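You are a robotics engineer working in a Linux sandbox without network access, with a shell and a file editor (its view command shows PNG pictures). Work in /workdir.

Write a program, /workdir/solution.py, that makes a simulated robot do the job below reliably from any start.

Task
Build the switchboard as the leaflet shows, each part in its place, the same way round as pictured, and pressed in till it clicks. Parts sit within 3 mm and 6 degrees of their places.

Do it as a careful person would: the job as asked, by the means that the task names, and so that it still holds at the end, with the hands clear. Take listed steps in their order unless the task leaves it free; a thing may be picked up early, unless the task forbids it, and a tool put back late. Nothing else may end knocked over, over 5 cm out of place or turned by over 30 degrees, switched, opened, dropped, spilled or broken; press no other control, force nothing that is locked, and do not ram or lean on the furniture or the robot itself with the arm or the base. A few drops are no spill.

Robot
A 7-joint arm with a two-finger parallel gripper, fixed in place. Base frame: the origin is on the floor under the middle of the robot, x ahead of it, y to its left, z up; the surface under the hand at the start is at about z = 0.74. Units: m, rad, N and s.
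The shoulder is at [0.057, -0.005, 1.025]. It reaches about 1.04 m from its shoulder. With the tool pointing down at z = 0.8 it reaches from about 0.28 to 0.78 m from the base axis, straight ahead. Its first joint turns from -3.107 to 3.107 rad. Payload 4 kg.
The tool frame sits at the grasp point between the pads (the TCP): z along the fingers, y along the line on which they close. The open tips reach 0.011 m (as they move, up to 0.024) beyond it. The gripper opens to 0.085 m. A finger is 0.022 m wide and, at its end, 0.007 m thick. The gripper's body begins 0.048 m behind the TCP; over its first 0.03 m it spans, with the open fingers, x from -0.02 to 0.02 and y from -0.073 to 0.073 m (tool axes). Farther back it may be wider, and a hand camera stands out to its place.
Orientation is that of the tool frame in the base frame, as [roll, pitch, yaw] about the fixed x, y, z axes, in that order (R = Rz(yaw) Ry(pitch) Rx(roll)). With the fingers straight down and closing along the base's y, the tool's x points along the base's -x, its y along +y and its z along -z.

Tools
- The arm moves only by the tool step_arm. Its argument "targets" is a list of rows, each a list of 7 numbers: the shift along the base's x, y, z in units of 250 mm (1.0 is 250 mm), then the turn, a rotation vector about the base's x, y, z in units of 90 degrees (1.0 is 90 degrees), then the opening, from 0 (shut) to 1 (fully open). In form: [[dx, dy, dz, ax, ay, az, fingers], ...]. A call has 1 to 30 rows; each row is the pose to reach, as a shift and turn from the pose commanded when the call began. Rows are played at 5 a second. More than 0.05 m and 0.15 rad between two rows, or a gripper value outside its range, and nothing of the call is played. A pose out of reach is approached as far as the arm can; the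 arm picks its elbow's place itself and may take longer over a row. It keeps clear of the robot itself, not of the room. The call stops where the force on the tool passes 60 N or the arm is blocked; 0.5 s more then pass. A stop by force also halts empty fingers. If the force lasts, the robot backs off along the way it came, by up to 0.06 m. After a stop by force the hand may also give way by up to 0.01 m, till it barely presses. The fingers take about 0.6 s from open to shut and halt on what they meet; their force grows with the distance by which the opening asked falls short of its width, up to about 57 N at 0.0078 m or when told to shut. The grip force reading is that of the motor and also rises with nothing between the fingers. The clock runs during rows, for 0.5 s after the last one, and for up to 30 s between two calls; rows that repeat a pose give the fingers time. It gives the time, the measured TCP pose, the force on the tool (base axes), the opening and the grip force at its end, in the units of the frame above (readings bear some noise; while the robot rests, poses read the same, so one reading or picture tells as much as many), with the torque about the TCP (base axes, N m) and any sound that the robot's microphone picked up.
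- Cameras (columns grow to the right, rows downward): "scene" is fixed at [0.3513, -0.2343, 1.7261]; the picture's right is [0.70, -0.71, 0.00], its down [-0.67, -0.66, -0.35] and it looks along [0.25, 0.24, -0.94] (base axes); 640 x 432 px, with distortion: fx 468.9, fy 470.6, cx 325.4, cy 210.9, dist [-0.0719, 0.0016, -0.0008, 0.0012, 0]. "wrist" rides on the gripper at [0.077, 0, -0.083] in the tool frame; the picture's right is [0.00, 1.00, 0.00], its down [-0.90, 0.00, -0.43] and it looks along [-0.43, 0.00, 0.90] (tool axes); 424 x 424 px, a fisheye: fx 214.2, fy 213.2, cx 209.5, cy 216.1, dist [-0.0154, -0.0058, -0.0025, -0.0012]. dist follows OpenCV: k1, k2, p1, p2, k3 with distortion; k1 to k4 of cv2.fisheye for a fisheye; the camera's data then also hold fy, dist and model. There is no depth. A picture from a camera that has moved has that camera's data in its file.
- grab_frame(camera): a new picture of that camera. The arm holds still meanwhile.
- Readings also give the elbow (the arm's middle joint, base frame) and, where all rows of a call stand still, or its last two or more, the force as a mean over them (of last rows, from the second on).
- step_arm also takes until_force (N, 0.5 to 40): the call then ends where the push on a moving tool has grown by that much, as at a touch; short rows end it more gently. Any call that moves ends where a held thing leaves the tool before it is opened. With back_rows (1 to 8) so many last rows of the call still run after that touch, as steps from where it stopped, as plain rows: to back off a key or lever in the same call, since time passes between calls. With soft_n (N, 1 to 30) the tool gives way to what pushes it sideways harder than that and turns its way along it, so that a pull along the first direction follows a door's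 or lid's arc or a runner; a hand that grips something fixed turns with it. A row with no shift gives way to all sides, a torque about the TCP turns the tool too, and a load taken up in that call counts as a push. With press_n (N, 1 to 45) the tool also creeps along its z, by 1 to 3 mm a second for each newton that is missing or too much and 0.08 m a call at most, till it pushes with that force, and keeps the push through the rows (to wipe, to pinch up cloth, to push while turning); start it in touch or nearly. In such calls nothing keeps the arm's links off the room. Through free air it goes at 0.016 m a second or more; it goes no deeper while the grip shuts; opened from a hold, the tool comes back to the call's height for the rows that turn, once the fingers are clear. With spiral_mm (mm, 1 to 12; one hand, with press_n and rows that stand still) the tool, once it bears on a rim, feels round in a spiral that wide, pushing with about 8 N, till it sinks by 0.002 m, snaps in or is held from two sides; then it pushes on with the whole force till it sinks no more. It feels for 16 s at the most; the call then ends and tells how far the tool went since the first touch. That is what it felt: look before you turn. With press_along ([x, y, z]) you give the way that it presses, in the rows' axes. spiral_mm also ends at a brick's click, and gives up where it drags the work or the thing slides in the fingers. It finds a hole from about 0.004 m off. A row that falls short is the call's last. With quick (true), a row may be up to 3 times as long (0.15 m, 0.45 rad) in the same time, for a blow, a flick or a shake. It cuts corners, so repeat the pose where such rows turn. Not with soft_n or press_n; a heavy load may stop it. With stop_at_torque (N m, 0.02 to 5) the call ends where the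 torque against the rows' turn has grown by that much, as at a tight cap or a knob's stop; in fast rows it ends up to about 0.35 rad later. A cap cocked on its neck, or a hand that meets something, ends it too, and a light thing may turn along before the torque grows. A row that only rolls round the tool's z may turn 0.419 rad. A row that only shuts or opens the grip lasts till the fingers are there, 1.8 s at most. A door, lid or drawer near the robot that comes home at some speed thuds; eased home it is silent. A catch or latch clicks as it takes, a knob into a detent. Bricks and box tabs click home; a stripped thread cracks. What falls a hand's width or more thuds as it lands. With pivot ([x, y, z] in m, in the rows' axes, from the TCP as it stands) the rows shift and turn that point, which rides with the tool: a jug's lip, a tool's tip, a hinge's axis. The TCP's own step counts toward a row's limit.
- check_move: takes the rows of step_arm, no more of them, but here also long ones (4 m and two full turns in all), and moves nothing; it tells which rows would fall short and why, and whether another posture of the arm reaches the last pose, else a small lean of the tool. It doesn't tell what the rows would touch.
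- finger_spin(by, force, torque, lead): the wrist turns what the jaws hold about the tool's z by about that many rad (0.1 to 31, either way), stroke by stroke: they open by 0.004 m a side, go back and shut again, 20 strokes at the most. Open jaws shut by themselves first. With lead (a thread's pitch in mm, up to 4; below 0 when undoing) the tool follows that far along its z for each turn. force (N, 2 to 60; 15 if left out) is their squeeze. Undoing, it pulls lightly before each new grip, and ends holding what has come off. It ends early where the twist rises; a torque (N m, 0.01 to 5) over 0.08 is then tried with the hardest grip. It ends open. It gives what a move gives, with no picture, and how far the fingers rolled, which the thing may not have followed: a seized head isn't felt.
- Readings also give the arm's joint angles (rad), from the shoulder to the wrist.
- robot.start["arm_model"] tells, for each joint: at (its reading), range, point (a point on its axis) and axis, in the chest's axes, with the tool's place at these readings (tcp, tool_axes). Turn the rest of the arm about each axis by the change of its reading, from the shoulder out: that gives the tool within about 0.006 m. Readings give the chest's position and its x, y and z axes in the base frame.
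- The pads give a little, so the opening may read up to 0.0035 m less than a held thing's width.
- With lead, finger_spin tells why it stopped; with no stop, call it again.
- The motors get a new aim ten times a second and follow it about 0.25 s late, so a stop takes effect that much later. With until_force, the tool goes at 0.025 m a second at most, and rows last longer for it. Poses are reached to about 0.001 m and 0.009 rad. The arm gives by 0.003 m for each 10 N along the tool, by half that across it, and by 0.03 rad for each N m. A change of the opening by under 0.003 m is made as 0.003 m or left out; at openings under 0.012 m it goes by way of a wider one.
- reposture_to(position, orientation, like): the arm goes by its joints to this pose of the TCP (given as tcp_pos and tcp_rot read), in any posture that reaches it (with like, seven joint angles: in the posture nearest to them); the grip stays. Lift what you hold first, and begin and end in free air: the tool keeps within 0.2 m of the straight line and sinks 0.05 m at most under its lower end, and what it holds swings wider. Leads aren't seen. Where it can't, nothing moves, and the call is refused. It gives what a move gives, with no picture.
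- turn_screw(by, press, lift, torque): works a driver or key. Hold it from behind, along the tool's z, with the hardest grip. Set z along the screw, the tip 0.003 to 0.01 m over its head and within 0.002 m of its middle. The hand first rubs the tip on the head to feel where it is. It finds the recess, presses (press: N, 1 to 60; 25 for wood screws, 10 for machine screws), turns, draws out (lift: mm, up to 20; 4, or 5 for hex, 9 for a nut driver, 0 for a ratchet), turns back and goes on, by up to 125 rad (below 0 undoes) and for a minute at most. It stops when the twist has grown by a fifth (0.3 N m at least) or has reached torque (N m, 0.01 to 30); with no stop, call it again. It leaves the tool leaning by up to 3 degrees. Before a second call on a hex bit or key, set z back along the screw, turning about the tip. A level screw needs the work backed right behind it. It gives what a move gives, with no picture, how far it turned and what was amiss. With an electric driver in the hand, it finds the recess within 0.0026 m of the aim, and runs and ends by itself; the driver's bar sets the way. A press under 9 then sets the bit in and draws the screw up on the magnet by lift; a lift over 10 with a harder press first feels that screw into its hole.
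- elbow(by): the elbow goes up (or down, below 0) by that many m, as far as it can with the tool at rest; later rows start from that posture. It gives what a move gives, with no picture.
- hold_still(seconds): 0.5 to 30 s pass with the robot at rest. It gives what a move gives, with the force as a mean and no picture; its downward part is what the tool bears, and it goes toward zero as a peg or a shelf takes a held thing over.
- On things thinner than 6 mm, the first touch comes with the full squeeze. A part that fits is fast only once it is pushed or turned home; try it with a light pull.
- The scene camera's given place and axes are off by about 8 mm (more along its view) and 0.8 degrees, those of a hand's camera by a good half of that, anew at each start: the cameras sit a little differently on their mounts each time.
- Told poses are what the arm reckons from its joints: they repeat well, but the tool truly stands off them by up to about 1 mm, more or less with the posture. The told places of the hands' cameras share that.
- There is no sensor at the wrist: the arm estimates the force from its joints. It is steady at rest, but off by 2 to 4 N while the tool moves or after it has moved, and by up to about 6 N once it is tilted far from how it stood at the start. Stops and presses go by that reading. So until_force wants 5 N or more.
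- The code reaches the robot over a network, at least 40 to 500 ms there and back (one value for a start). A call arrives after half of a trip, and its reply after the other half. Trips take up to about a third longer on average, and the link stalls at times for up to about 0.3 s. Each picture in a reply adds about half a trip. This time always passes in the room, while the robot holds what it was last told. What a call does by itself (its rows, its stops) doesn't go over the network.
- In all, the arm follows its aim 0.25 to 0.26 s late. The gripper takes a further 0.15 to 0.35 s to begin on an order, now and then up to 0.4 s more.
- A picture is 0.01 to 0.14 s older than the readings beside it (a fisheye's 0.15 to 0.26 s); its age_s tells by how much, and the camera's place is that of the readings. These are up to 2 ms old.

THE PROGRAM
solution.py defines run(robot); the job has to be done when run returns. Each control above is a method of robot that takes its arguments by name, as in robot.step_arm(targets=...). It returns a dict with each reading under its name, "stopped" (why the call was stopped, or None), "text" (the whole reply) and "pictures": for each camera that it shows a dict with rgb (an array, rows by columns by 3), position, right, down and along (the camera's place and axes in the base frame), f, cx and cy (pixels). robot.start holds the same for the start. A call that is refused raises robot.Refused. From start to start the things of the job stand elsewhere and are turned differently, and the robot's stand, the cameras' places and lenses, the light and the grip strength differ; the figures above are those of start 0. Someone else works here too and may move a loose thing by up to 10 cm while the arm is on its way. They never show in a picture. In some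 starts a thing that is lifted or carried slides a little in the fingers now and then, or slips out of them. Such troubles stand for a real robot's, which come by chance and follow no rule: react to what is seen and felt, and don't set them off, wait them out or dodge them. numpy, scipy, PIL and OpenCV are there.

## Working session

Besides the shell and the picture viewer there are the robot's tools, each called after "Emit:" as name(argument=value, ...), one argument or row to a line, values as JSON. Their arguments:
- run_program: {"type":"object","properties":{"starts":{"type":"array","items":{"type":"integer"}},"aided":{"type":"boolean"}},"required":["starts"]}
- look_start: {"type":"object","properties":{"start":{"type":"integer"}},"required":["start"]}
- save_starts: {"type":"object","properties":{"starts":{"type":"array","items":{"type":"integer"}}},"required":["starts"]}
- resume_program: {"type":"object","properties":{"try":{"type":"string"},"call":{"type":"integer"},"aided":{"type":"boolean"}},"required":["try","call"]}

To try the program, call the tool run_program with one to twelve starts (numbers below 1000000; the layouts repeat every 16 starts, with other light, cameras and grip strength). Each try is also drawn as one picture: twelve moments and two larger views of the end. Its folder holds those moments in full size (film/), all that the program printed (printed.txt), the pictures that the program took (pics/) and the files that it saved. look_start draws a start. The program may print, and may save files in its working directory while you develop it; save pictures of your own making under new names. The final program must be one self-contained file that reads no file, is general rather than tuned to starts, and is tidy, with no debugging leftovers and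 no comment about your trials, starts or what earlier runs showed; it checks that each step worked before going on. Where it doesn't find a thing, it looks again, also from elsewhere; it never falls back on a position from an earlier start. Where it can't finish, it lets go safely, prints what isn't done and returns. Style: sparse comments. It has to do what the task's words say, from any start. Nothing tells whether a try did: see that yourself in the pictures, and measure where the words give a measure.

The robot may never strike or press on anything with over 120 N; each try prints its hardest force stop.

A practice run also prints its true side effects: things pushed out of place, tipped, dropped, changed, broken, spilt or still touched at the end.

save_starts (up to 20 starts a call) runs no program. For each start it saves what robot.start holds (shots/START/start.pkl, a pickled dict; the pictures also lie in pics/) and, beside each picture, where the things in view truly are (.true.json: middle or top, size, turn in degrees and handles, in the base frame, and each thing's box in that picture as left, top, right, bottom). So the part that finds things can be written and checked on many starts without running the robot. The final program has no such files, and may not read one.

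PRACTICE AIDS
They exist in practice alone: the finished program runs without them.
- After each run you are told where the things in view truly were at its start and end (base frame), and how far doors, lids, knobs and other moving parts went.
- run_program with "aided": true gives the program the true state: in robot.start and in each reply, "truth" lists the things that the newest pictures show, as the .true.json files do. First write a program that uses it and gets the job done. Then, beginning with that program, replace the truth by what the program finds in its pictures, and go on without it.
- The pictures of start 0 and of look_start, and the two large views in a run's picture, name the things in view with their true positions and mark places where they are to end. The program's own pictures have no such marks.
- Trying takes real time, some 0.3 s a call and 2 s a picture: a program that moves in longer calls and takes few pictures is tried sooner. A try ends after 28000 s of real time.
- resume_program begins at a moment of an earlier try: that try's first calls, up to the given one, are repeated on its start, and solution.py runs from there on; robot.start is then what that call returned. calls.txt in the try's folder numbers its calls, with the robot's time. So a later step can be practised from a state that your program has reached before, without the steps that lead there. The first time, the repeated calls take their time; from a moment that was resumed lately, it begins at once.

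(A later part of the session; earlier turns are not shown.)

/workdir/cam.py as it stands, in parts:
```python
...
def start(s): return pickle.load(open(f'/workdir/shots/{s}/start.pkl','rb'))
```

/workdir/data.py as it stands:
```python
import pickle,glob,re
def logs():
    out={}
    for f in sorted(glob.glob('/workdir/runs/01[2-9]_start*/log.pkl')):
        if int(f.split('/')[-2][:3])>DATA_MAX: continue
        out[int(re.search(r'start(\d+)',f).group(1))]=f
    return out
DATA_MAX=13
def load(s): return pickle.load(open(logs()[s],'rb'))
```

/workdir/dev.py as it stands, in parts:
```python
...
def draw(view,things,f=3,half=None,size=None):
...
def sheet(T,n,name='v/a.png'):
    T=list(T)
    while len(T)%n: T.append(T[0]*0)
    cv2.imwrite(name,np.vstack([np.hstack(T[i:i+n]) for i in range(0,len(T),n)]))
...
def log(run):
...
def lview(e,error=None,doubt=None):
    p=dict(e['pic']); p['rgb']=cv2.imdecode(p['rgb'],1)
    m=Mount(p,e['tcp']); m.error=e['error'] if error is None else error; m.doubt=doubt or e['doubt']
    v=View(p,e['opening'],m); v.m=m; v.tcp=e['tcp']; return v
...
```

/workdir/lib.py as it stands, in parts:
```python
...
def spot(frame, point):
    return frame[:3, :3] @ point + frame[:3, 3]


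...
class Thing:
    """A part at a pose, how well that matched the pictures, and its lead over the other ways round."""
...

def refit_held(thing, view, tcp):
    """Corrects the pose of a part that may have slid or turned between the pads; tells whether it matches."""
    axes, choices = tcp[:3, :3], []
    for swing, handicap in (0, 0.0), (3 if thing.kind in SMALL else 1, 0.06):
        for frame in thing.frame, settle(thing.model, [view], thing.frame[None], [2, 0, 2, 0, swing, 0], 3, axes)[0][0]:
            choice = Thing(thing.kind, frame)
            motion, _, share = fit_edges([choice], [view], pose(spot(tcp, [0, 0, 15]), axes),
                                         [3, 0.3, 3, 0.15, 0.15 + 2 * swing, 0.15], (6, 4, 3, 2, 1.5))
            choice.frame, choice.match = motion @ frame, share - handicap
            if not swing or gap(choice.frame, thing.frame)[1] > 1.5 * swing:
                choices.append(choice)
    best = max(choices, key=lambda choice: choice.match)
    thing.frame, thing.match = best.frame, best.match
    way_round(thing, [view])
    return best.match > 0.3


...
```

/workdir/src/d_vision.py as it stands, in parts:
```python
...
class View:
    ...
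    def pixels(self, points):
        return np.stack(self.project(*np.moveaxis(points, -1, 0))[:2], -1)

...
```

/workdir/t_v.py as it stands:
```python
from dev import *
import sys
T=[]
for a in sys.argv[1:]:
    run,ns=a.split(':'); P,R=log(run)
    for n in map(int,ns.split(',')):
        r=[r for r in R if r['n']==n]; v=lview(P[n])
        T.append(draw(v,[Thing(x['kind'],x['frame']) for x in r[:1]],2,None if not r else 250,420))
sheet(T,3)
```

Emit:
resume_program(
  try="019_start42",
  call=158,
  aided=true,
)

```text
start 42: the program ran to its end; ended at 382 s after 30 calls; force stops 0; side effects: sb switch4 is still touched; picture: runs/021_start42/film.png
truly, at the start (base frame, m): module frame middle [0.549, -0.009, 0.754], turned -87.0 degrees; light switch module middle [0.715, 0.306, 0.751], turned -76.0 degrees; light switch module middle [0.626, 0.315, 0.751], turned 103.0 degrees; light switch module middle [0.73, 0.006, 0.751], turned -177.0 degrees; light switch module middle [0.9, -0.208, 0.751], turned 170.0 degrees; fan dimmer module middle [0.711, 0.175, 0.761], turned 130.0 degrees; pilot lamp module middle [0.805, 0.409, 0.751], turned -138.0 degrees; fuse module middle [0.728, -0.271, 0.751], turned -7.0 degrees; bell push module middle [0.665, -0.023, 0.751], turned 2.0 degrees; light switch module middle [0.688, -0.155, 0.751], turned 131.0 degrees; socket module middle [0.699, 0.083, 0.756], turned -174.0 degrees; dimmer knob middle [0.784, -0.207, 0.747], turned 139.0 degrees; cover plate middle [0.545, -0.223, 0.754], turned -95.0 degrees; plate rest middle [0.549, -0.009, 0.745], turned -87.0 degrees; inlet elbow middle [0.517, 0.382, 0.77], turned -90.0 degrees
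truly, at the end (base frame, m): module frame middle [0.575, 0.2, 0.781], turned -90.0 degrees; light switch module middle [0.715, 0.306, 0.751], turned -76.0 degrees; light switch module middle [0.611, 0.257, 0.783], turned -90.0 degrees; light switch module middle [0.73, 0.006, 0.751], turned -177.0 degrees; light switch module middle [0.9, -0.208, 0.751], turned 170.0 degrees; fan dimmer module middle [0.711, 0.175, 0.761], turned 130.0 degrees; pilot lamp module middle [0.805, 0.409, 0.751], turned -138.0 degrees; fuse module middle [0.728, -0.271, 0.751], turned -7.0 degrees; bell push module middle [0.665, -0.023, 0.751], turned 2.0 degrees; light switch module middle [0.611, 0.234, 0.803], turned -89.0 degrees; socket module middle [0.699, 0.083, 0.756], turned -174.0 degrees; dimmer knob middle [0.784, -0.207, 0.747], turned 139.0 degrees; cover plate middle [0.545, -0.223, 0.754], turned -95.0 degrees; filter spout middle [0.623, 0.373, 0.828], turned -90.0 degrees; fitting stand middle [0.585, 0.373, 0.752], turned -90.0 degrees; inlet elbow middle [0.517, 0.382, 0.77], turned -90.0 degrees
.6  -0.4 -89.3] F [-0.  0. -2.] w 44.4 57.5  []
[ 0  0 -6] {} [609.3 234.3 826.5] [179.5  -0.4 -89.3] F [-0.  1. -2.] w 44.4 57.8  []
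[0 0 0] {'press_n': 10} [610.4 235.1 820.1] [179.7  -0.3 -89.3] F [-3.  1. 10.] w 44.4 57.6  []
[ 0.   0.  14.9] {} [609.7 234.1 828.1] [179.5  -0.5 -89.3] F [ 1.  0. -0.] w 44.4 58.0  []
[0.3 2.1 3.9] {} [610.1 236.5 831.2] [179.5  -0.4 -89.3] F [ 2.  0. -2.] w 44.4 57.9  []
[ 0  0 -6] {} [610.4 236.4 825.9] [179.5  -0.5 -89.3] F [ 0.  0. -0.] w 44.4 57.6  []
[0 0 0] {'press_n': 10} [610.4 235.5 820.4] [179.7  -0.5 -89.4] F [-3. -2. 11.] w 44.4 57.6  []
[ 0.   0.  14.6] {} [609.7 236.1 829. ] [179.5  -0.4 -89.3] F [ 1.  0. -2.] w 44.4 57.6  []
[ 0.3 -2.9  3. ] {} [610.4 233.5 831.7] [179.6  -0.4 -89.3] F [ 1.  0. -2.] w 44.4 57.5  []
[ 0  0 -6] {} [610.4 233.9 826.3] [179.5  -0.4 -89.3] F [ 1.  1. -0.] w 44.4 57.4  []
[0 0 0] {'press_n': 10} [610.2 235.1 820.4] [179.7  -0.2 -89.3] F [-3.  2. 10.] w 44.4 57.7  []
[ 0.   0.  14.6] {} [610.1 233.  828.4] [179.5  -0.5 -89.3] F [ 2.  0. -1.] w 44.4 58.2  []
[-0.1  4.2  3.6] {} [610.2 237.5 831.9] [179.6  -0.5 -89.3] F [ 2. -0. -1.] w 44.4 58.0  []
[ 0  0 -6] {} [610.4 236.8 826.4] [179.6  -0.5 -89.3] F [ 2. -1. -0.] w 44.4 57.5  []
[0 0 0] {'press_n': 10} [610.7 235.9 824.8] [179.8  -0.7 -89.5] F [-3. -5. 10.] w 44.4 57.6  []
[ 0.   0.  10.2] {} [610.1 237.3 828.9] [179.6  -0.5 -89.3] F [ 1.  0. -1.] w 44.4 57.8  []
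[ 1.4 -2.1  3.1] {} [611.7 235.6 831.6] [179.6  -0.4 -89.3] F [0. 2. 0.] w 44.4 57.9  []
[ 0  0 -6] {} [611.4 235.4 825.8] [179.5  -0.5 -89.3] F [-1.  0.  0.] w 44.4 58.4  []
[0 0 0] {'press_n': 10} [610.6 235.9 825.2] [179.5  -0.5 -89.4] F [-6. -0.  9.] w 44.4 58.3  []
[0.  0.  9.8] {} [612.2 235.6 829. ] [179.6  -0.4 -89.3] F [-2.  1.  0.] w 44.4 57.6  []
[-3.7 -0.4  3. ] {} [608.1 234.9 832. ] [179.5  -0.4 -89.3] F [ 1.  1. -0.] w 44.4 57.6  []
[ 0  0 -6] {} [608.2 235.  826.5] [179.7  -0.4 -89.3] F [2. 0. 2.] w 44.4 57.7  []
[0 0 0] {'press_n': 10} [609.6 235.3 820.4] [179.9  -0.4 -89.3] F [ 1. -1.  9.] w 44.4 58.1  []
[ 0.   0.  14.6] {} [607.6 235.1 828.8] [179.5  -0.5 -89.3] F [-0.  1. -0.] w 44.4 57.2  []
[2.4 0.1 3.2] {} [610.  234.8 832.5] [179.5  -0.4 -89.3] F [-1.  1. -0.] w 44.4 57.7  []
[ 0  0 -6] {} [610.4 235.1 826.8] [179.5  -0.4 -89.3] F [-1. -0. -1.] w 44.4 58.1  []
[0 0 0] {'press_n': 10} [610.4 235.5 820.5] [179.6  -0.5 -89.3] F [-5. -2. 11.] w 44.4 57.4  []
[ 0.   0.  14.5] {} [610.4 235.3 827.9] [179.6  -0.4 -89.3] F [1. 0. 0.] w 44.4 57.2  []
```

Emit:
resume_program(
  try="019_start19",
  call=604,
  aided=true,
)

```text
start 19: the program ran to its end; ended at 1240 s after 11 calls; force stops 0; side effects: none; picture: runs/022_start19/film.png
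truly, at the start (base frame, m): module frame middle [0.474, -0.089, 0.751], turned 170.0 degrees; light switch module middle [0.729, 0.135, 0.757], turned -86.0 degrees; light switch module middle [0.682, -0.029, 0.751], turned 70.0 degrees; light switch module middle [0.742, -0.148, 0.751], turned -39.0 degrees; light switch module middle [0.705, -0.421, 0.751], turned 72.0 degrees; fan dimmer module middle [0.738, 0.072, 0.761], turned -60.0 degrees; pilot lamp module middle [0.71, 0.222, 0.751], turned 95.0 degrees; fuse module middle [0.72, 0.277, 0.751], turned 66.0 degrees; bell push module middle [0.818, -0.292, 0.751], turned 123.0 degrees; light switch module middle [0.717, -0.295, 0.751], turned 66.0 degrees; socket module middle [0.791, 0.266, 0.756], turned 65.0 degrees; dimmer knob middle [0.888, -0.301, 0.747], turned -76.0 degrees; cover plate middle [0.541, -0.334, 0.754], turned 16.0 degrees; plate rest middle [0.572, -0.32, 0.745], turned -90.0 degrees; plate rest middle [0.553, -0.13, 0.745], turned -99.0 degrees
truly, at the end (base frame, m): light switch module middle [0.611, 0.134, 0.783], turned -90.0 degrees; light switch module middle [0.611, 0.156, 0.783], turned -90.0 degrees; light switch module middle [0.611, 0.111, 0.783], turned -90.0 degrees; light switch module middle [0.539, 0.089, 0.783], turned -90.0 degrees; fan dimmer module middle [0.611, 0.055, 0.786], turned 90.0 degrees; pilot lamp module middle [0.539, 0.157, 0.782], turned -90.0 degrees; fuse module middle [0.539, 0.134, 0.782], turned -90.0 degrees; bell push module middle [0.539, 0.112, 0.783], turned -90.0 degrees; light switch module middle [0.611, 0.089, 0.783], turned -90.0 degrees; socket module middle [0.539, 0.055, 0.781], turned -90.0 degrees; dimmer knob middle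 [0.611, 0.055, 0.805], turned 31.0 degrees; cover plate middle [0.575, 0.1, 0.789], turned -90.0 degrees; plate rest middle [0.553, -0.13, 0.745], turned -99.0 degrees; filter spout middle [0.623, 0.273, 0.828], turned -90.0 degrees; fitting stand middle [0.585, 0.273, 0.752], turned -90.0 degrees; switchboard leaflet middle [0.884, -0.04, 0.873], turned -90.0 degrees
[0 0 0] {'press_n': 22} [611.1  56.  837.5] [-1.793e+02  1.000e-01 -8.980e+01] F [-1. -1. 22.] w 0.0 54.2  []
[0 0 0] {'press_n': 24} [611.1  56.  837.5] [-1.793e+02  1.000e-01 -8.980e+01] F [-2. -1. 25.] w 0.0 53.8  []
[0 0 0] {'press_n': 26} [610.6  55.6 836.5] [-1.793e+02  1.000e-01 -8.980e+01] F [-3. -1. 26.] w 0.0 53.4  ['heard: snap']
[0 0 0] {'press_n': 28} [610.6  55.7 836.4] [-1.794e+02  1.000e-01 -8.990e+01] F [-5. -1. 29.] w 0.0 53.7  ['heard: pop']
[0 0 0] {'press_n': 30} [610.6  55.6 836.4] [-1.792e+02  1.000e-01 -8.980e+01] F [-4. -1. 29.] w 0.0 53.9  []
[0 0 3] {} [610.7  55.7 836.5] [-1.794e+02  1.000e-01 -8.990e+01] F [-4. -1. 26.] w 0.0 53.6  []
[0 0 3] {} [610.6  55.6 836.5] [-1.793e+02  1.000e-01 -8.980e+01] F [-1. -0. 21.] w 0.0 53.8  []
[0 0 3] {} [610.6  55.7 836.5] [-1.795e+02  1.000e-01 -8.990e+01] F [-0. -0. 16.] w 0.0 53.5  []
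[0 0 3] {} [610.6  55.7 836.6] [-1.796e+02  1.000e-01 -8.990e+01] F [ 1. -0. 12.] w 0.0 53.2  []
[ 0  0 40] {} [607.6  55.3 870.6] [179.9   0.  -89.9] F [ 1. -0.  0.] w 0.0 48.9  []
    module frame [0.575, 0.1, 0.781] -90.0 0 [0.777, 0.785]
    fan dimmer module [0.611, 0.055, 0.786] 90.0 0 [0.765, 0.807]
    dimmer knob [0.611, 0.055, 0.805] 31.0 0 [0.797, 0.812]
    cover plate [0.575, 0.1, 0.789] -90.0 0 [0.785, 0.793]
```

```bash
cd /workdir; for r in runs/01[789]_*; do awk '/ press  <knob/{f=1} f&&/ (choose|search) /{f=0} f' $r/trace.txt | grep -E "feel|push|##" | sed -E -e 's/ q \[[^]]*\]//' -e 's/-> (None|True|False) tcp//' -e 's/  +/ /g' -e 's/\(0.0s\)//' | cut -c1-115 | sed "s/^/${r:5} /"; done; grep -E "push.*clicks 1" runs/019_start19/trace.txt | sed -E -e 's/ q \[[^]]*\]//' | cut -c1-110
```

```text
018_start16 1105.6 feel [610.8,155.5,836.1 y90 l0,0] [610.4,155.2,837.6 y90 l-0,0] F [1.0, 0.0, 2.0] w 0.0 clicks 0 stopped in 
018_start16 1108.0 ## heard: snap
018_start16 1108.0 push 20 [610.7,154.9,836.2 y90 l-1,-0] F [0.0, 0.0, 20.0] w 0.0 clicks 1 
018_start19 1205.0 feel [611.2,56.1,836.4 y91 l0,0] [611.2,56.3,837.9 y91 l0,-0] F [1.0, -1.0, 4.0] w 0.0 clicks 0 
018_start19 1207.5 push 20 [611.1,56.1,837.5 y91 l-1,-0] F [1.0, -0.0, 20.0] w 0.0 clicks 0 
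018_start19 1209.9 ## heard: snap, pop
018_start19 1209.9 push 30 [610.6,55.8,836.4 y91 l-1,-0] F [1.0, 0.0, 30.0] w 0.0 clicks 1 
018_start34 1087.7 feel [610.7,155.0,835.8 y90 l0,0] [611.2,155.1,837.3 y90 l0,-0] F [-1.0, 0.0, 3.0] w 0.0 clicks 0 
018_start34 1090.3 push 20 [611.5,155.0,836.9 y90 l-0,-0] F [-2.0, 0.0, 20.0] w 0.0 clicks 0 
018_start34 1092.8 ## heard: snap
018_start34 1092.8 push 30 [611.0,155.2,835.9 y90 l-1,0] F [-3.0, -0.0, 30.0] w 0.0 clicks 1 
018_start36 1193.2 feel [610.6,55.6,836.1 y91 l0,0] [610.9,54.9,836.2 y91 l0,0] F [2.0, 0.0, 1.0] w 0.0 clicks 1 
018_start36 1195.5 push 20 [610.5,54.9,836.0 y90 l-0,-0] F [2.0, 0.0, 19.0] w 0.0 clicks 1 
019_start17 1198.8 feel [610.7,55.3,836.5 y91 l0,0] [610.6,55.5,837.0 y91 l0,0] F [-0.0, 1.0, 2.0] w 0.0 clicks 0 
019_start17 1201.3 push 20 [610.7,54.8,836.4 y91 l-1,-0] F [-2.0, -0.0, 20.0] w 0.0 clicks 0 
019_start17 1203.8 ## heard: snap
019_start17 1203.8 push 30 [610.2,54.5,835.7 y91 l-1,-0] F [-1.0, 0.0, 30.0] w 0.0 clicks 1 
019_start19 1220.0 feel [610.6,55.9,836.2 y90 l0,0] [611.1,56.0,837.8 y90 l0,0] F [0.0, -0.0, 4.0] w 0.0 clicks 0 
019_start19 1222.5 push 20 [611.1,55.8,837.5 y90 l-1,-0] F [-1.0, -1.0, 20.0] w 0.0 clicks 0 
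019_start19 1224.9 ## heard: snap, pop
019_start19 1224.9 push 30 [610.5,55.8,836.3 y90 l-1,0] F [-0.0, -2.0, 30.0] w 0.0 clicks 1 
019_start25 1433.3 feel [610.3,155.6,836.3 y89 l0,0] [610.3,155.7,836.6 y89 l0,-0] F [-1.0, 2.0, 2.0] w 0.0 clicks 0 
019_start25 1435.7 push 20 [610.4,154.7,830.3 y89 l0,-1] F [-1.0, 0.0, 20.0] w 0.0 clicks 0 
019_start25 1438.1 push 30 [610.3,154.7,830.2 y89 l-0,-1] F [-2.0, -0.0, 30.0] w 0.0 clicks 0 
019_start25 1440.5 push 38 [610.0,154.5,830.1 y89 l-1,-2] F [-0.0, 0.0, 38.0] w 0.0 clicks 0 
019_start25 1442.9 push 45 [609.9,154.5,830.1 y89 l-1,-2] F [-2.0, -1.0, 46.0] w 0.0 clicks 0 
019_start27 1045.3 feel [610.2,155.8,836.6 y91 l0,0] [610.9,155.6,838.3 y91 l0,0] F [-2.0, 0.0, 3.0] w 0.0 clicks 0 stopped in 
019_start27 1047.7 ## heard: snap
019_start27 1047.7 push 20 [610.7,155.4,836.4 y91 l-0,-1] F [-1.0, -2.0, 22.0] w 0.0 clicks 1 
019_start29  929.5 feel [610.9,55.4,836.1 y90 l0,0] [611.2,55.5,837.7 y90 l0,-0] F [-1.0, -1.0, 4.0] w 0.0 clicks 0 
019_start29  931.8 push 20 [610.7,55.5,837.2 y90 l-1,-0] F [-1.0, 0.0, 20.0] w 0.0 clicks 0 
019_start29  934.2 ## heard: snap
019_start29  934.2 push 30 [610.1,55.7,836.1 y90 l-1,-0] F [-1.0, -0.0, 29.0] w 0.0 clicks 1 
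019_start36 1034.7 feel [610.7,55.4,835.6 y90 l0,0] [610.9,55.5,838.7 y90 l0,0] F [2.0, -0.0, 2.0] w 0.0 clicks 0 stopped in ro
019_start36 1037.0 ## heard: snap
019_start36 1037.0 push 20 [610.3,55.3,837.2 y91 l-1,-0] F [1.0, -0.0, 19.0] w 0.0 clicks 1 
 125.4  push  30  -> None tcp [574.7,101.1,809.4 y-90 l1,0] F [0.0, -0.0, 30.0] w 0.0 clicks 1  (0.0s)
 189.5  push  30  -> None tcp [610.5,158.4,822.5 y90 l-0,1] F [-1.0, 0.0, 30.0] w 0.0 clicks 1  (0.0s)
 222.1  push  30  -> None tcp [609.1,134.0,822.3 y90 l-1,-1] F [-2.0, -0.0, 29.0] w 0.0 clicks 1  (0.0s)
 299.3  push  20  -> None tcp [608.3,112.4,822.6 y90 l-1,-0] F [-2.0, -2.0, 17.0] w 0.0 clicks 1  (0.0s)
 448.2  push  38  -> None tcp [611.4,88.8,822.7 y90 l-2,-1] F [-2.0, -0.0, 37.0] w 0.0 clicks 1  (0.0s)
 493.2  push  30  -> None tcp [610.6,56.6,821.6 y90 l-0,0] F [-2.0, -2.0, 30.0] w 20.3 clicks 1  (0.0s)
 586.1  push  20  -> None tcp [538.3,111.8,822.6 y90 l-0,-0] F [-1.0, 0.0, 19.0] w 0.0 clicks 1  (0.0s)
 750.2  push  20  -> None tcp [538.8,134.6,823.0 y90 l-0,-0] F [-1.0, -1.0, 14.0] w 0.0 clicks 1  (0.0s)
 866.2  push  45  -> None tcp [541.6,156.5,822.3 y90 l-1,-0] F [-1.0, -0.0, 44.0] w 0.0 clicks 1  (0.0s)
 934.9  push  30  -> None tcp [539.1,56.4,821.3 y90 l-1,-0] F [-0.0, -0.0, 29.0] w 0.0 clicks 1  (0.0s)
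1073.2  push  30  -> None tcp [539.0,89.2,822.6 y90 l-0,-0] F [-2.0, -1.0, 30.0] w 0.0 clicks 1  (0.0s)
1117.2  push  38  -> None tcp [575.9,99.7,817.5 y90 l-0,0] F [-1.0, 0.0, 38.0] w 0.0 clicks 1  (0.0s)
1224.9  push  30  -> None tcp [610.5,55.8,836.3 y90 l-1,0] F [-0.0, -2.0, 30.0] w 0.0 clicks 1  (0.0s)
```

```bash
cd /workdir; cat > exp_head.py <<'E'
import numpy as np
np.set_printoptions(suppress=True)
def run(robot):
    S={'r':robot.start}; t=robot.start['time_s']
    def go(d,n=1,rep=1,g=0,rot=(0,0,0),quiet=False,**k):
        rows=[[*(np.array(d)/250*(i+1)/n),*(np.array(rot)/90*(i+1)/n),g/85.5] for i in range(n)]; rows+=[rows[-1]]*rep
        try: r=S['r']=robot.step_arm(targets=rows,**k)
        except robot.Refused as e: print('REFUSED',e); return
        H=[x for x in r['text'].splitlines() if 'heard' in x]
        if not quiet or H: print(k.get('press_n',''),np.round(np.array(r['tcp_pos'])*1e3,1).tolist(),'F',np.round(r['wrist_force']).astype(int).tolist(),'w',round(r['grip_width']*1e3,1),(r['stopped'] or '')[17:40],*H)
        return H
    p=lambda:np.array(S['r']['tcp_pos'])*1e3
    def to(x,g=0):
        for _ in range(2): go(np.array(x)-p(),2,1,g,quiet=True)
    def truth(names):
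        for u in robot.grab_frame(camera='wrist').get('truth') or []:
            if any(n in u['name'] for n in names) and u['centre'][2]>0.775: print('   ',u['name'],u['centre'],u['yaw'],u['tilt'],u['foot_top_z'])
    D=dict(press_along=[0,0,-1])
    def press(x,fs,g=0):
        print('press',x); to(np.add(x,[0,0,25]),g); to(np.add(x,[0,0,3]),g)
        for f in fs: go([0,0,0],1,8,g,press_n=f,soft_n=1,**D)
        go([0,0,50],5,1,g,quiet=True)
E
cat exp_head.py - > solution.py <<'E'
    for f in 26,28,30: go([0,0,0],1,8,press_n=f,**D)
    go([0,0,50],5)
    press([611,55.5,837],[20,35,45])
    press([575,100,818],[20,45])
    press([611,55.5,837],[20,45])
    to([611,55.5,870],40); to([611,55.5,826],40); go([0,0,0],1,3,0)
    for i in range(8): go([0,0,2.5],1,2,0)
    truth(['dimmer'])
E
```

```text
(no output)
```

Emit:
resume_program(
  try="019_start19",
  call=604,
  aided=false,
)

```text
start 19: the program ran to its end; ended at 1286 s after 40 calls; force stops 0; side effects: sb knob is still touched; picture: runs/023_start19/film.png
truly, at the start (base frame, m): module frame middle [0.474, -0.089, 0.751], turned 170.0 degrees; light switch module middle [0.729, 0.135, 0.757], turned -86.0 degrees; light switch module middle [0.682, -0.029, 0.751], turned 70.0 degrees; light switch module middle [0.742, -0.148, 0.751], turned -39.0 degrees; light switch module middle [0.705, -0.421, 0.751], turned 72.0 degrees; fan dimmer module middle [0.738, 0.072, 0.761], turned -60.0 degrees; pilot lamp module middle [0.71, 0.222, 0.751], turned 95.0 degrees; fuse module middle [0.72, 0.277, 0.751], turned 66.0 degrees; bell push module middle [0.818, -0.292, 0.751], turned 123.0 degrees; light switch module middle [0.717, -0.295, 0.751], turned 66.0 degrees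; socket module middle [0.791, 0.266, 0.756], turned 65.0 degrees; dimmer knob middle [0.888, -0.301, 0.747], turned -76.0 degrees; cover plate middle [0.541, -0.334, 0.754], turned 16.0 degrees; plate rest middle [0.572, -0.32, 0.745], turned -90.0 degrees; plate rest middle [0.553, -0.13, 0.745], turned -99.0 degrees
truly, at the end (base frame, m): light switch module middle [0.611, 0.13, 0.791], turned -90.0 degrees; light switch module middle [0.612, 0.152, 0.788], turned -91.0 degrees; light switch module middle [0.611, 0.108, 0.795], turned -91.0 degrees; light switch module middle [0.538, 0.086, 0.799], turned -90.0 degrees; fan dimmer module middle [0.61, 0.052, 0.806], turned 90.0 degrees; pilot lamp module middle [0.539, 0.153, 0.788], turned -90.0 degrees; fuse module middle [0.539, 0.131, 0.792], turned -91.0 degrees; bell push module middle [0.538, 0.108, 0.796], turned -91.0 degrees; light switch module middle [0.611, 0.085, 0.798], turned -91.0 degrees; socket module middle [0.538, 0.053, 0.802], turned -91.0 degrees; dimmer knob middle [0.611, 0.055, 0.825], turned 32.0 degrees; cover plate middle [0.575, 0.098, 0.803], turned -91.0 degrees; plate rest middle [0.553, -0.13, 0.745], turned -99.0 degrees; filter spout middle [0.623, 0.273, 0.828], turned -90.0 degrees; fitting stand middle [0.585, 0.273, 0.752], turned -90.0 degrees; switchboard leaflet middle [0.884, -0.04, 0.873], turned -90.0 degrees
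26 [610.8, 55.7, 836.5] F [-4, -1, 26] w 0.0  heard: snap
28 [610.8, 55.7, 836.5] F [-5, -1, 28] w 0.0 
30 [610.8, 55.8, 836.4] F [-6, -1, 30] w 0.0  heard: pop
 [607.2, 55.3, 868.7] F [0, -1, -2] w 0.0 
press [611, 55.5, 837]
20 [611.1, 56.5, 836.4] F [-2, -2, 20] w 0.0 
35 [611.0, 56.3, 836.3] F [-1, -1, 35] w 0.0 
45 [610.8, 56.3, 836.2] F [-1, -2, 45] w 0.0 
press [575, 100, 818]
20 [575.6, 100.1, 817.7] F [-1, 0, 22] w 0.0  heard: snap
45 [575.2, 100.2, 817.6] F [-1, 0, 44] w 0.0 
press [611, 55.5, 837]
20 [610.8, 56.2, 836.8] F [0, -1, 20] w 0.0 
45 [610.3, 55.9, 836.5] F [0, 0, 44] w 0.0  heard: pop
 [611.4, 55.3, 826.0] F [2, 0, 0] w 23.6 
 [611.5, 55.0, 827.8] F [1, 0, -3] w 23.6 
 [611.4, 55.3, 829.2] F [0, 0, -5] w 23.6 
 [611.6, 55.2, 832.6] F [-1, -1, -5] w 23.6 
 [611.8, 55.6, 835.6] F [-1, -1, -5] w 23.6 
 [611.8, 55.9, 838.2] F [0, 0, -5] w 23.6 
 [611.8, 55.6, 840.9] F [0, 0, -4] w 23.6 
 [611.8, 55.7, 843.5] F [0, 0, -4] w 23.6 
 [611.6, 55.4, 846.3] F [0, 0, -5] w 23.6
```

```bash
cd /workdir; cat exp_head.py - > solution.py <<'E'
    for rot in (0,0,-1.5),(0,0,1.5),(2,0,0),(-2,0,0),(0,2,0),(0,-2,0):
        print(rot); go([0,0,840-p()[2]],2,quiet=True)
        go([0,0,0],1,1,rot=rot,quiet=True)
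        off=np.cross(np.radians(rot),[0,0,-40])
        to(np.array([610,235,829])-off*[1,1,0])
        go([0,0,0],1,10,press_n=10,soft_n=1,**D)
        go([0,0,845-p()[2]],2,quiet=True)
        from scipy.spatial.transform import Rotation as Ro
        e=(Ro.from_euler('xyz',[180,0,-90],degrees=True)*Ro.from_euler('xyz',S['r']['tcp_rot']).inv()).as_rotvec(degrees=True)
        go([0,0,0],1,2,rot=e,quiet=True)
    to([610,235,829])
    for f in 10,14,18,22,26,30,35: go([0,0,0],1,6,press_n=f,soft_n=1,**D)
    truth(['switch'])
E
```

```text
(no output)
```

Emit:
resume_program(
  try="019_start42",
  call=158,
  aided=true,
)

```text
start 42: the program ran to its end; ended at 413 s after 52 calls; force stops 0; side effects: sb switch1 is still touched; sb switch4 is still touched; picture: runs/024_start42/film.png
truly, at the start (base frame, m): module frame middle [0.549, -0.009, 0.754], turned -87.0 degrees; light switch module middle [0.715, 0.306, 0.751], turned -76.0 degrees; light switch module middle [0.626, 0.315, 0.751], turned 103.0 degrees; light switch module middle [0.73, 0.006, 0.751], turned -177.0 degrees; light switch module middle [0.9, -0.208, 0.751], turned 170.0 degrees; fan dimmer module middle [0.711, 0.175, 0.761], turned 130.0 degrees; pilot lamp module middle [0.805, 0.409, 0.751], turned -138.0 degrees; fuse module middle [0.728, -0.271, 0.751], turned -7.0 degrees; bell push module middle [0.665, -0.023, 0.751], turned 2.0 degrees; light switch module middle [0.688, -0.155, 0.751], turned 131.0 degrees; socket module middle [0.699, 0.083, 0.756], turned -174.0 degrees; dimmer knob middle [0.784, -0.207, 0.747], turned 139.0 degrees; cover plate middle [0.545, -0.223, 0.754], turned -95.0 degrees; plate rest middle [0.549, -0.009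, 0.745], turned -87.0 degrees; inlet elbow middle [0.517, 0.382, 0.77], turned -90.0 degrees
truly, at the end (base frame, m): module frame middle [0.575, 0.2, 0.781], turned -90.0 degrees; light switch module middle [0.715, 0.306, 0.751], turned -76.0 degrees; light switch module middle [0.611, 0.257, 0.783], turned -90.0 degrees; light switch module middle [0.73, 0.006, 0.751], turned -177.0 degrees; light switch module middle [0.9, -0.208, 0.751], turned 170.0 degrees; fan dimmer module middle [0.711, 0.175, 0.761], turned 130.0 degrees; pilot lamp module middle [0.805, 0.409, 0.751], turned -138.0 degrees; fuse module middle [0.728, -0.271, 0.751], turned -7.0 degrees; bell push module middle [0.665, -0.023, 0.751], turned 2.0 degrees; light switch module middle [0.611, 0.234, 0.783], turned -90.0 degrees; socket module middle [0.699, 0.083, 0.756], turned -174.0 degrees; dimmer knob middle [0.784, -0.207, 0.747], turned 139.0 degrees; cover plate middle [0.545, -0.223, 0.754], turned -95.0 degrees; filter spout middle [0.623, 0.373, 0.828], turned -90.0 degrees; fitting stand middle [0.585, 0.373, 0.752], turned -90.0 degrees; inlet elbow middle [0.517, 0.382, 0.77], turned -90.0 degrees
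(0, 0, -1.5)
10 [609.8, 235.9, 820.1] F [-1, 2, 8] w 44.4 
(0, 0, 1.5)
10 [610.2, 234.7, 820.7] F [1, 0, 9] w 44.4 
(2, 0, 0)
10 [610.9, 233.8, 819.9] F [-1, 0, 9] w 44.4 
(-2, 0, 0)
10 [609.3, 236.2, 819.8] F [0, 0, 10] w 44.4 
(0, 2, 0)
10 [611.4, 234.0, 819.7] F [-1, 0, 10] w 44.4 
(0, -2, 0)
10 [608.3, 235.2, 820.2] F [-1, 1, 9] w 44.4 
10 [609.4, 235.4, 819.9] F [0, -1, 8] w 44.4 
14 [609.7, 234.8, 813.7] F [0, -2, 11] w 44.4 
18 [609.7, 234.4, 812.8] F [1, -1, 17] w 44.4 
22 [609.4, 234.3, 812.4] F [1, -1, 21] w 44.4 
26 [609.3, 234.4, 811.3] F [1, -1, 26] w 44.4 
30 [609.5, 234.7, 807.2] F [1, -1, 28] w 44.4  heard: snap
35 [609.5, 234.9, 807.1] F [0, -1, 36] w 44.4 
    light switch module [0.611, 0.257, 0.783] -90.0 0 [0.765, 0.8]
    light switch module [0.611, 0.234, 0.783] -90.0 0 [0.765, 0.8]
```

```bash
cd /workdir; grep -h "refit_held <knob" runs/01[89]*/trace.txt /dev/null -H | sed -E -e 's/runs.//' -e 's/.trace.txt//' -e 's/up\[[^]]*\]//g' -e 's/yaw [-0-9.]+//g' -e 's/refit_held//' -e 's/  +/ /g' -e 's/lead.*//' -e 's/knob//g' | cut -c1-200; python t_v.py 019_start19:94,95,97 019_start27:86,87 019_start17:107
```

```text
018_start16:1072.1 < [610.9, 155.3, 834.9] m 0.63> [610.9,155.0,855.4 y90 l0,-0] -> True < [610.5, 157.9, 831.4] m 0.72> pic 101 TRUE d [-0.5, -2.9, 3.6] tilt 0 
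018_start16:1080.4 < [610.9, 156.0, 835.5] m 0.72> [611.4,153.1,859.5 y90 l0,-0] -> True < [610.9, 156.7, 835.3] m 0.77> pic 102 TRUE d [0.1, -3.7, 3.7] tilt 0 
018_start16:1088.8 < [610.7, 155.1, 835.4] m 0.77> [611.2,151.5,859.6 y90 l0,-0] -> True < [610.7, 154.6, 835.5] m 0.76> pic 103 TRUE d [0.3, -3.6, 3.5] tilt 1 
018_start19:1170.3 < [611.2, 55.9, 834.4] m 0.76> [611.3,55.0,855.0 y90 l0,0] -> True < [611.1, 57.6, 832.2] m 0.66> pic 105 TRUE d [-0.1, -2.6, 1.8] tilt 0 
018_start19:1179.0 < [610.8, 56.7, 834.9] m 0.66> [611.0,54.1,857.7 y91 l0,0] -> True < [610.7, 57.8, 833.7] m 0.76> pic 106 TRUE d [0.3, -3.8, 3.3] tilt 0 
018_start19:1187.5 < [611.2, 55.8, 835.4] m 0.76> [611.3,52.1,859.4 y91 l-0,0] -> True < [611.1, 55.3, 836.4] m 0.78> pic 107 TRUE d [-0.1, -3.3, 2.6] tilt 0 
018_start34:1073.0 < [610.5, 155.2, 834.7] m 0.58> [610.5,155.6,855.8 y90 l-0,-0] -> True < [610.3, 156.9, 831.6] m 0.77> pic 87 TRUE d [-0.3, -1.9, 2.4] tilt 0 
018_start36:1161.4 < [610.3, 55.5, 835.1] m 0.76> [610.2,55.7,855.5 y90 l-0,-0] -> True < [610.3, 58.1, 832.0] m 0.74> pic 137 TRUE d [0.7, -2.1, 3.0] tilt 0 
018_start36:1169.3 < [611.4, 55.2, 834.8] m 0.74> [611.3,52.8,858.3 y90 l-0,-0] -> True < [611.1, 55.6, 834.3] m 0.77> pic 138 TRUE d [-0.1, -2.6, 3.7] tilt 1 
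018_start36:1177.4 < [611.0, 55.4, 834.7] m 0.77> [611.3,52.6,858.7 y90 l0,-0] -> True < [610.8, 55.9, 834.8] m 0.75> pic 139 TRUE d [0.2, -2.9, 3.2] tilt 1 
019_start17:1161.4 < [610.4, 54.7, 834.9] m 0.79> [610.4,54.8,855.7 y90 l-0,-0] -> True < [610.4, 57.1, 832.2] m 0.79> pic 101 TRUE d [0.6, -3.1, 2.8] tilt 0 
019_start17:1170.2 < [610.7, 55.9, 835.4] m 0.79> [610.8,53.6,858.9 y90 l0,-0] -> True < [610.9, 55.9, 835.6] m 0.78> pic 102 TRUE d [0.1, -2.9, 2.4] tilt 0 
019_start17:1179.2 < [610.4, 54.5, 837.1] m 0.78> [610.3,52.2,860.4 y90 l-0,-0] -> True < [610.6, 54.4, 837.1] m 0.81> pic 103 TRUE d [0.4, -3.4, 2.9] tilt 1 
019_start19:1184.6 < [610.8, 55.7, 835.2] m 0.79> [610.8,56.0,855.9 y90 l-0,0] -> True < [610.7, 58.5, 833.4] m 0.74> pic 95 TRUE d [0.3, -3.5, 1.6] tilt 0 
019_start19:1193.2 < [610.6, 55.7, 835.1] m 0.74> [610.7,53.2,857.6 y90 l-0,0] -> True < [610.7, 55.7, 835.2] m 0.76> pic 96 TRUE d [-0.7, -2.7, 1.8] tilt 0 
019_start19:1201.7 < [611.2, 56.1, 834.8] m 0.76> [611.3,53.6,857.2 y90 l0,-0] -> True < [611.1, 56.9, 833.8] m 0.74> pic 97 TRUE d [-0.1, -3.9, 3.2] tilt 0 
019_start25:1404.7 < [609.9, 155.3, 835.7] m 0.75> [609.9,155.2,856.3 y90 l-0,-0] -> True < [609.4, 157.7, 833.3] m 0.74> pic 166 TRUE d [0.6, -2.7, 2.7] tilt 0 
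019_start25:1413.1 < [609.5, 155.2, 836.1] m 0.74> [610.0,152.7,859.1 y90 l-0,-0] -> True < [609.4, 155.8, 835.5] m 0.80> pic 167 TRUE d [0.6, -2.8, 2.5] tilt 1 
019_start25:1421.5 < [610.7, 155.3, 835.1] m 0.80> [611.2,152.4,858.8 y90 l-0,0] -> True < [610.7, 155.4, 835.4] m 0.84> pic 168 TRUE d [0.3, -3.4, 2.6] tilt 0 
019_start27:1023.5 < [610.2, 156.1, 835.9] m 0.71> [610.3,156.1,857.6 y91 l0,-0] -> True < [610.1, 158.6, 833.9] m 0.74> pic 86 TRUE d [0.9, -3.6, 2.1] tilt 0 
019_start27:1031.6 < [609.8, 155.3, 835.7] m 0.74> [610.0,152.8,859.4 y91 l0,-0] -> True < [609.9, 155.3, 836.3] m 0.75> pic 87 TRUE d [1.1, -3.3, 1.7] tilt 0 
019_start29: 894.3 < [611.3, 55.1, 835.0] m 0.80> [611.3,55.3,855.9 y90 l0,-0] -> True < [611.1, 57.4, 832.5] m 0.73> pic 76 TRUE d [-0.1, -2.4, 2.5] tilt 0 
019_start29: 902.6 < [609.7, 54.5, 834.9] m 0.73> [610.1,52.5,858.3 y91 l0,0] -> True < [609.8, 54.8, 834.9] m 0.76> pic 77 TRUE d [0.2, -2.8, 3.1] tilt 0 
019_start29: 911.0 < [610.4, 54.9, 834.6] m 0.76> [610.7,52.6,858.0 y90 l0,-0] -> True < [610.4, 55.0, 834.7] m 0.80> pic 78 TRUE d [-0.4, -3.0, 2.3] tilt 0 
019_start36:1021.5 < [611.2, 55.1, 834.5] m 0.80> [611.1,54.9,854.9 y90 l-0,-0] -> True < [611.0, 57.5, 831.2] m 0.80> pic 91 TRUE d [-0.0, -2.5, 2.8] tilt 0 Traceback (most recent call last):
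  File "/workdir/t_v.py", line 7, in <module>
    r=[r for r in R if r['n']==n]; v=lview(P[n])
                                           ~^^^
KeyError: 107
```

View /workdir/v/a.png

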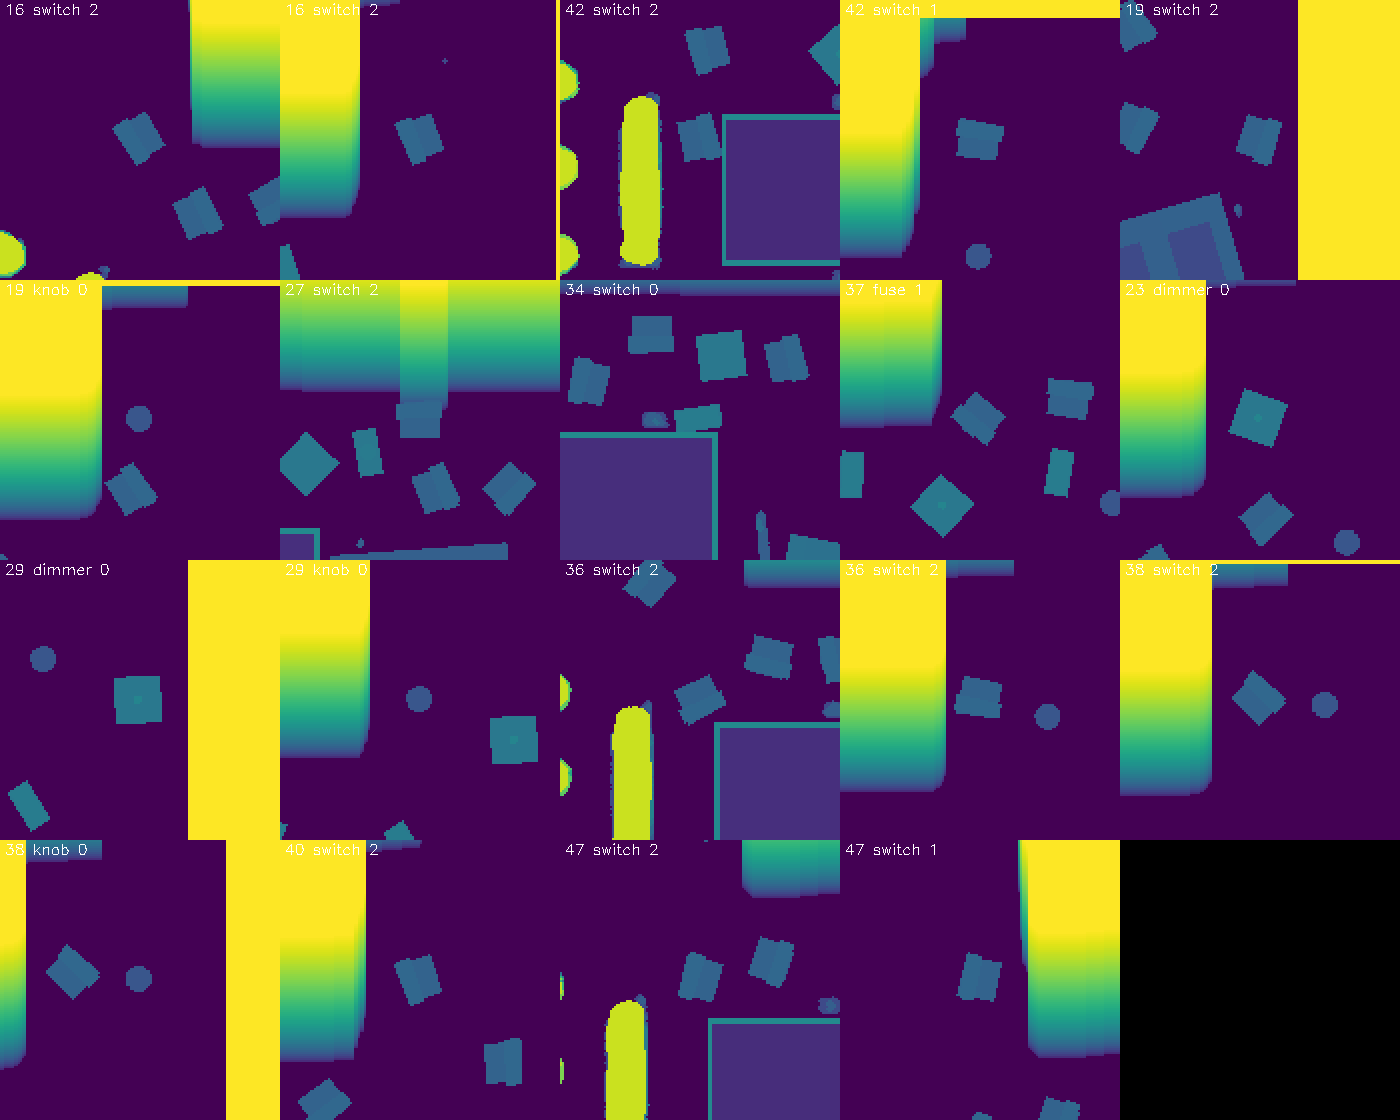

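```bash
cd /workdir; cat > t_k4.py <<'E'
from dev import *
T=[]
for run,n in ('019_start19',95),('019_start27',86),('019_start17',101):
    P,R=log(run); r=[r for r in R if r['n']==n][0]; v=lview(P[n])
    T.append(draw(v,[Thing('knob',r['before'])],8,230,460))
    m=((v.pixels(spot(v.back,Thing('knob',r['before']).middle))+0.5)*8).astype(int)
    im=cv2.resize(np.clip((v.rgb[...,::-1]/255.)**0.6*290,0,255).astype(np.uint8),None,fx=8,fy=8,interpolation=cv2.INTER_CUBIC)
    T.append(im[m[1]-230:m[1]+230,m[0]-230:m[0]+230])
sheet(T[::2]+T[1::2],3)
E
python t_k4.py; cat src/d_vision.py | sed -n 1,274p | grep -n "def \|class " 
```

```text
5:def twists(rows):
13:class View:
16:    def __init__(self, picture, opening, mount):
29:    def mount(self, mount):
41:    def colours(self):
52:    def sort_paints(self):
62:    def shows(self, paint):
65:    def explain(self, things):
84:    def project(self, x, y, z):
95:    def pixels(self, points):
98:    def cells(self, points):
102:    def cell(self, coordinates, axis):
105:    def evidence(self, model, placed):
121:    def match(self, model, placed, reach, others=()):
154:def climb(score, start, steps, rounds=5):
176:def fit_edges(things, views, about, spread, reaches, others=()):
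186:    def motions(row):
190:    def placing(row):
194:    def misses(row):
216:def evidence(model, views, frames):
222:def settle(model, views, frames, steps, rounds=4, axes=None):
227:    def poses(rows):
231:    def score(rows):
238:class Mount:
241:    def __init__(self, picture, tcp):
247:    def calibrate(self, box, views):
249:        def score(rows):
253:        def fit(error, frame, reaches):
```

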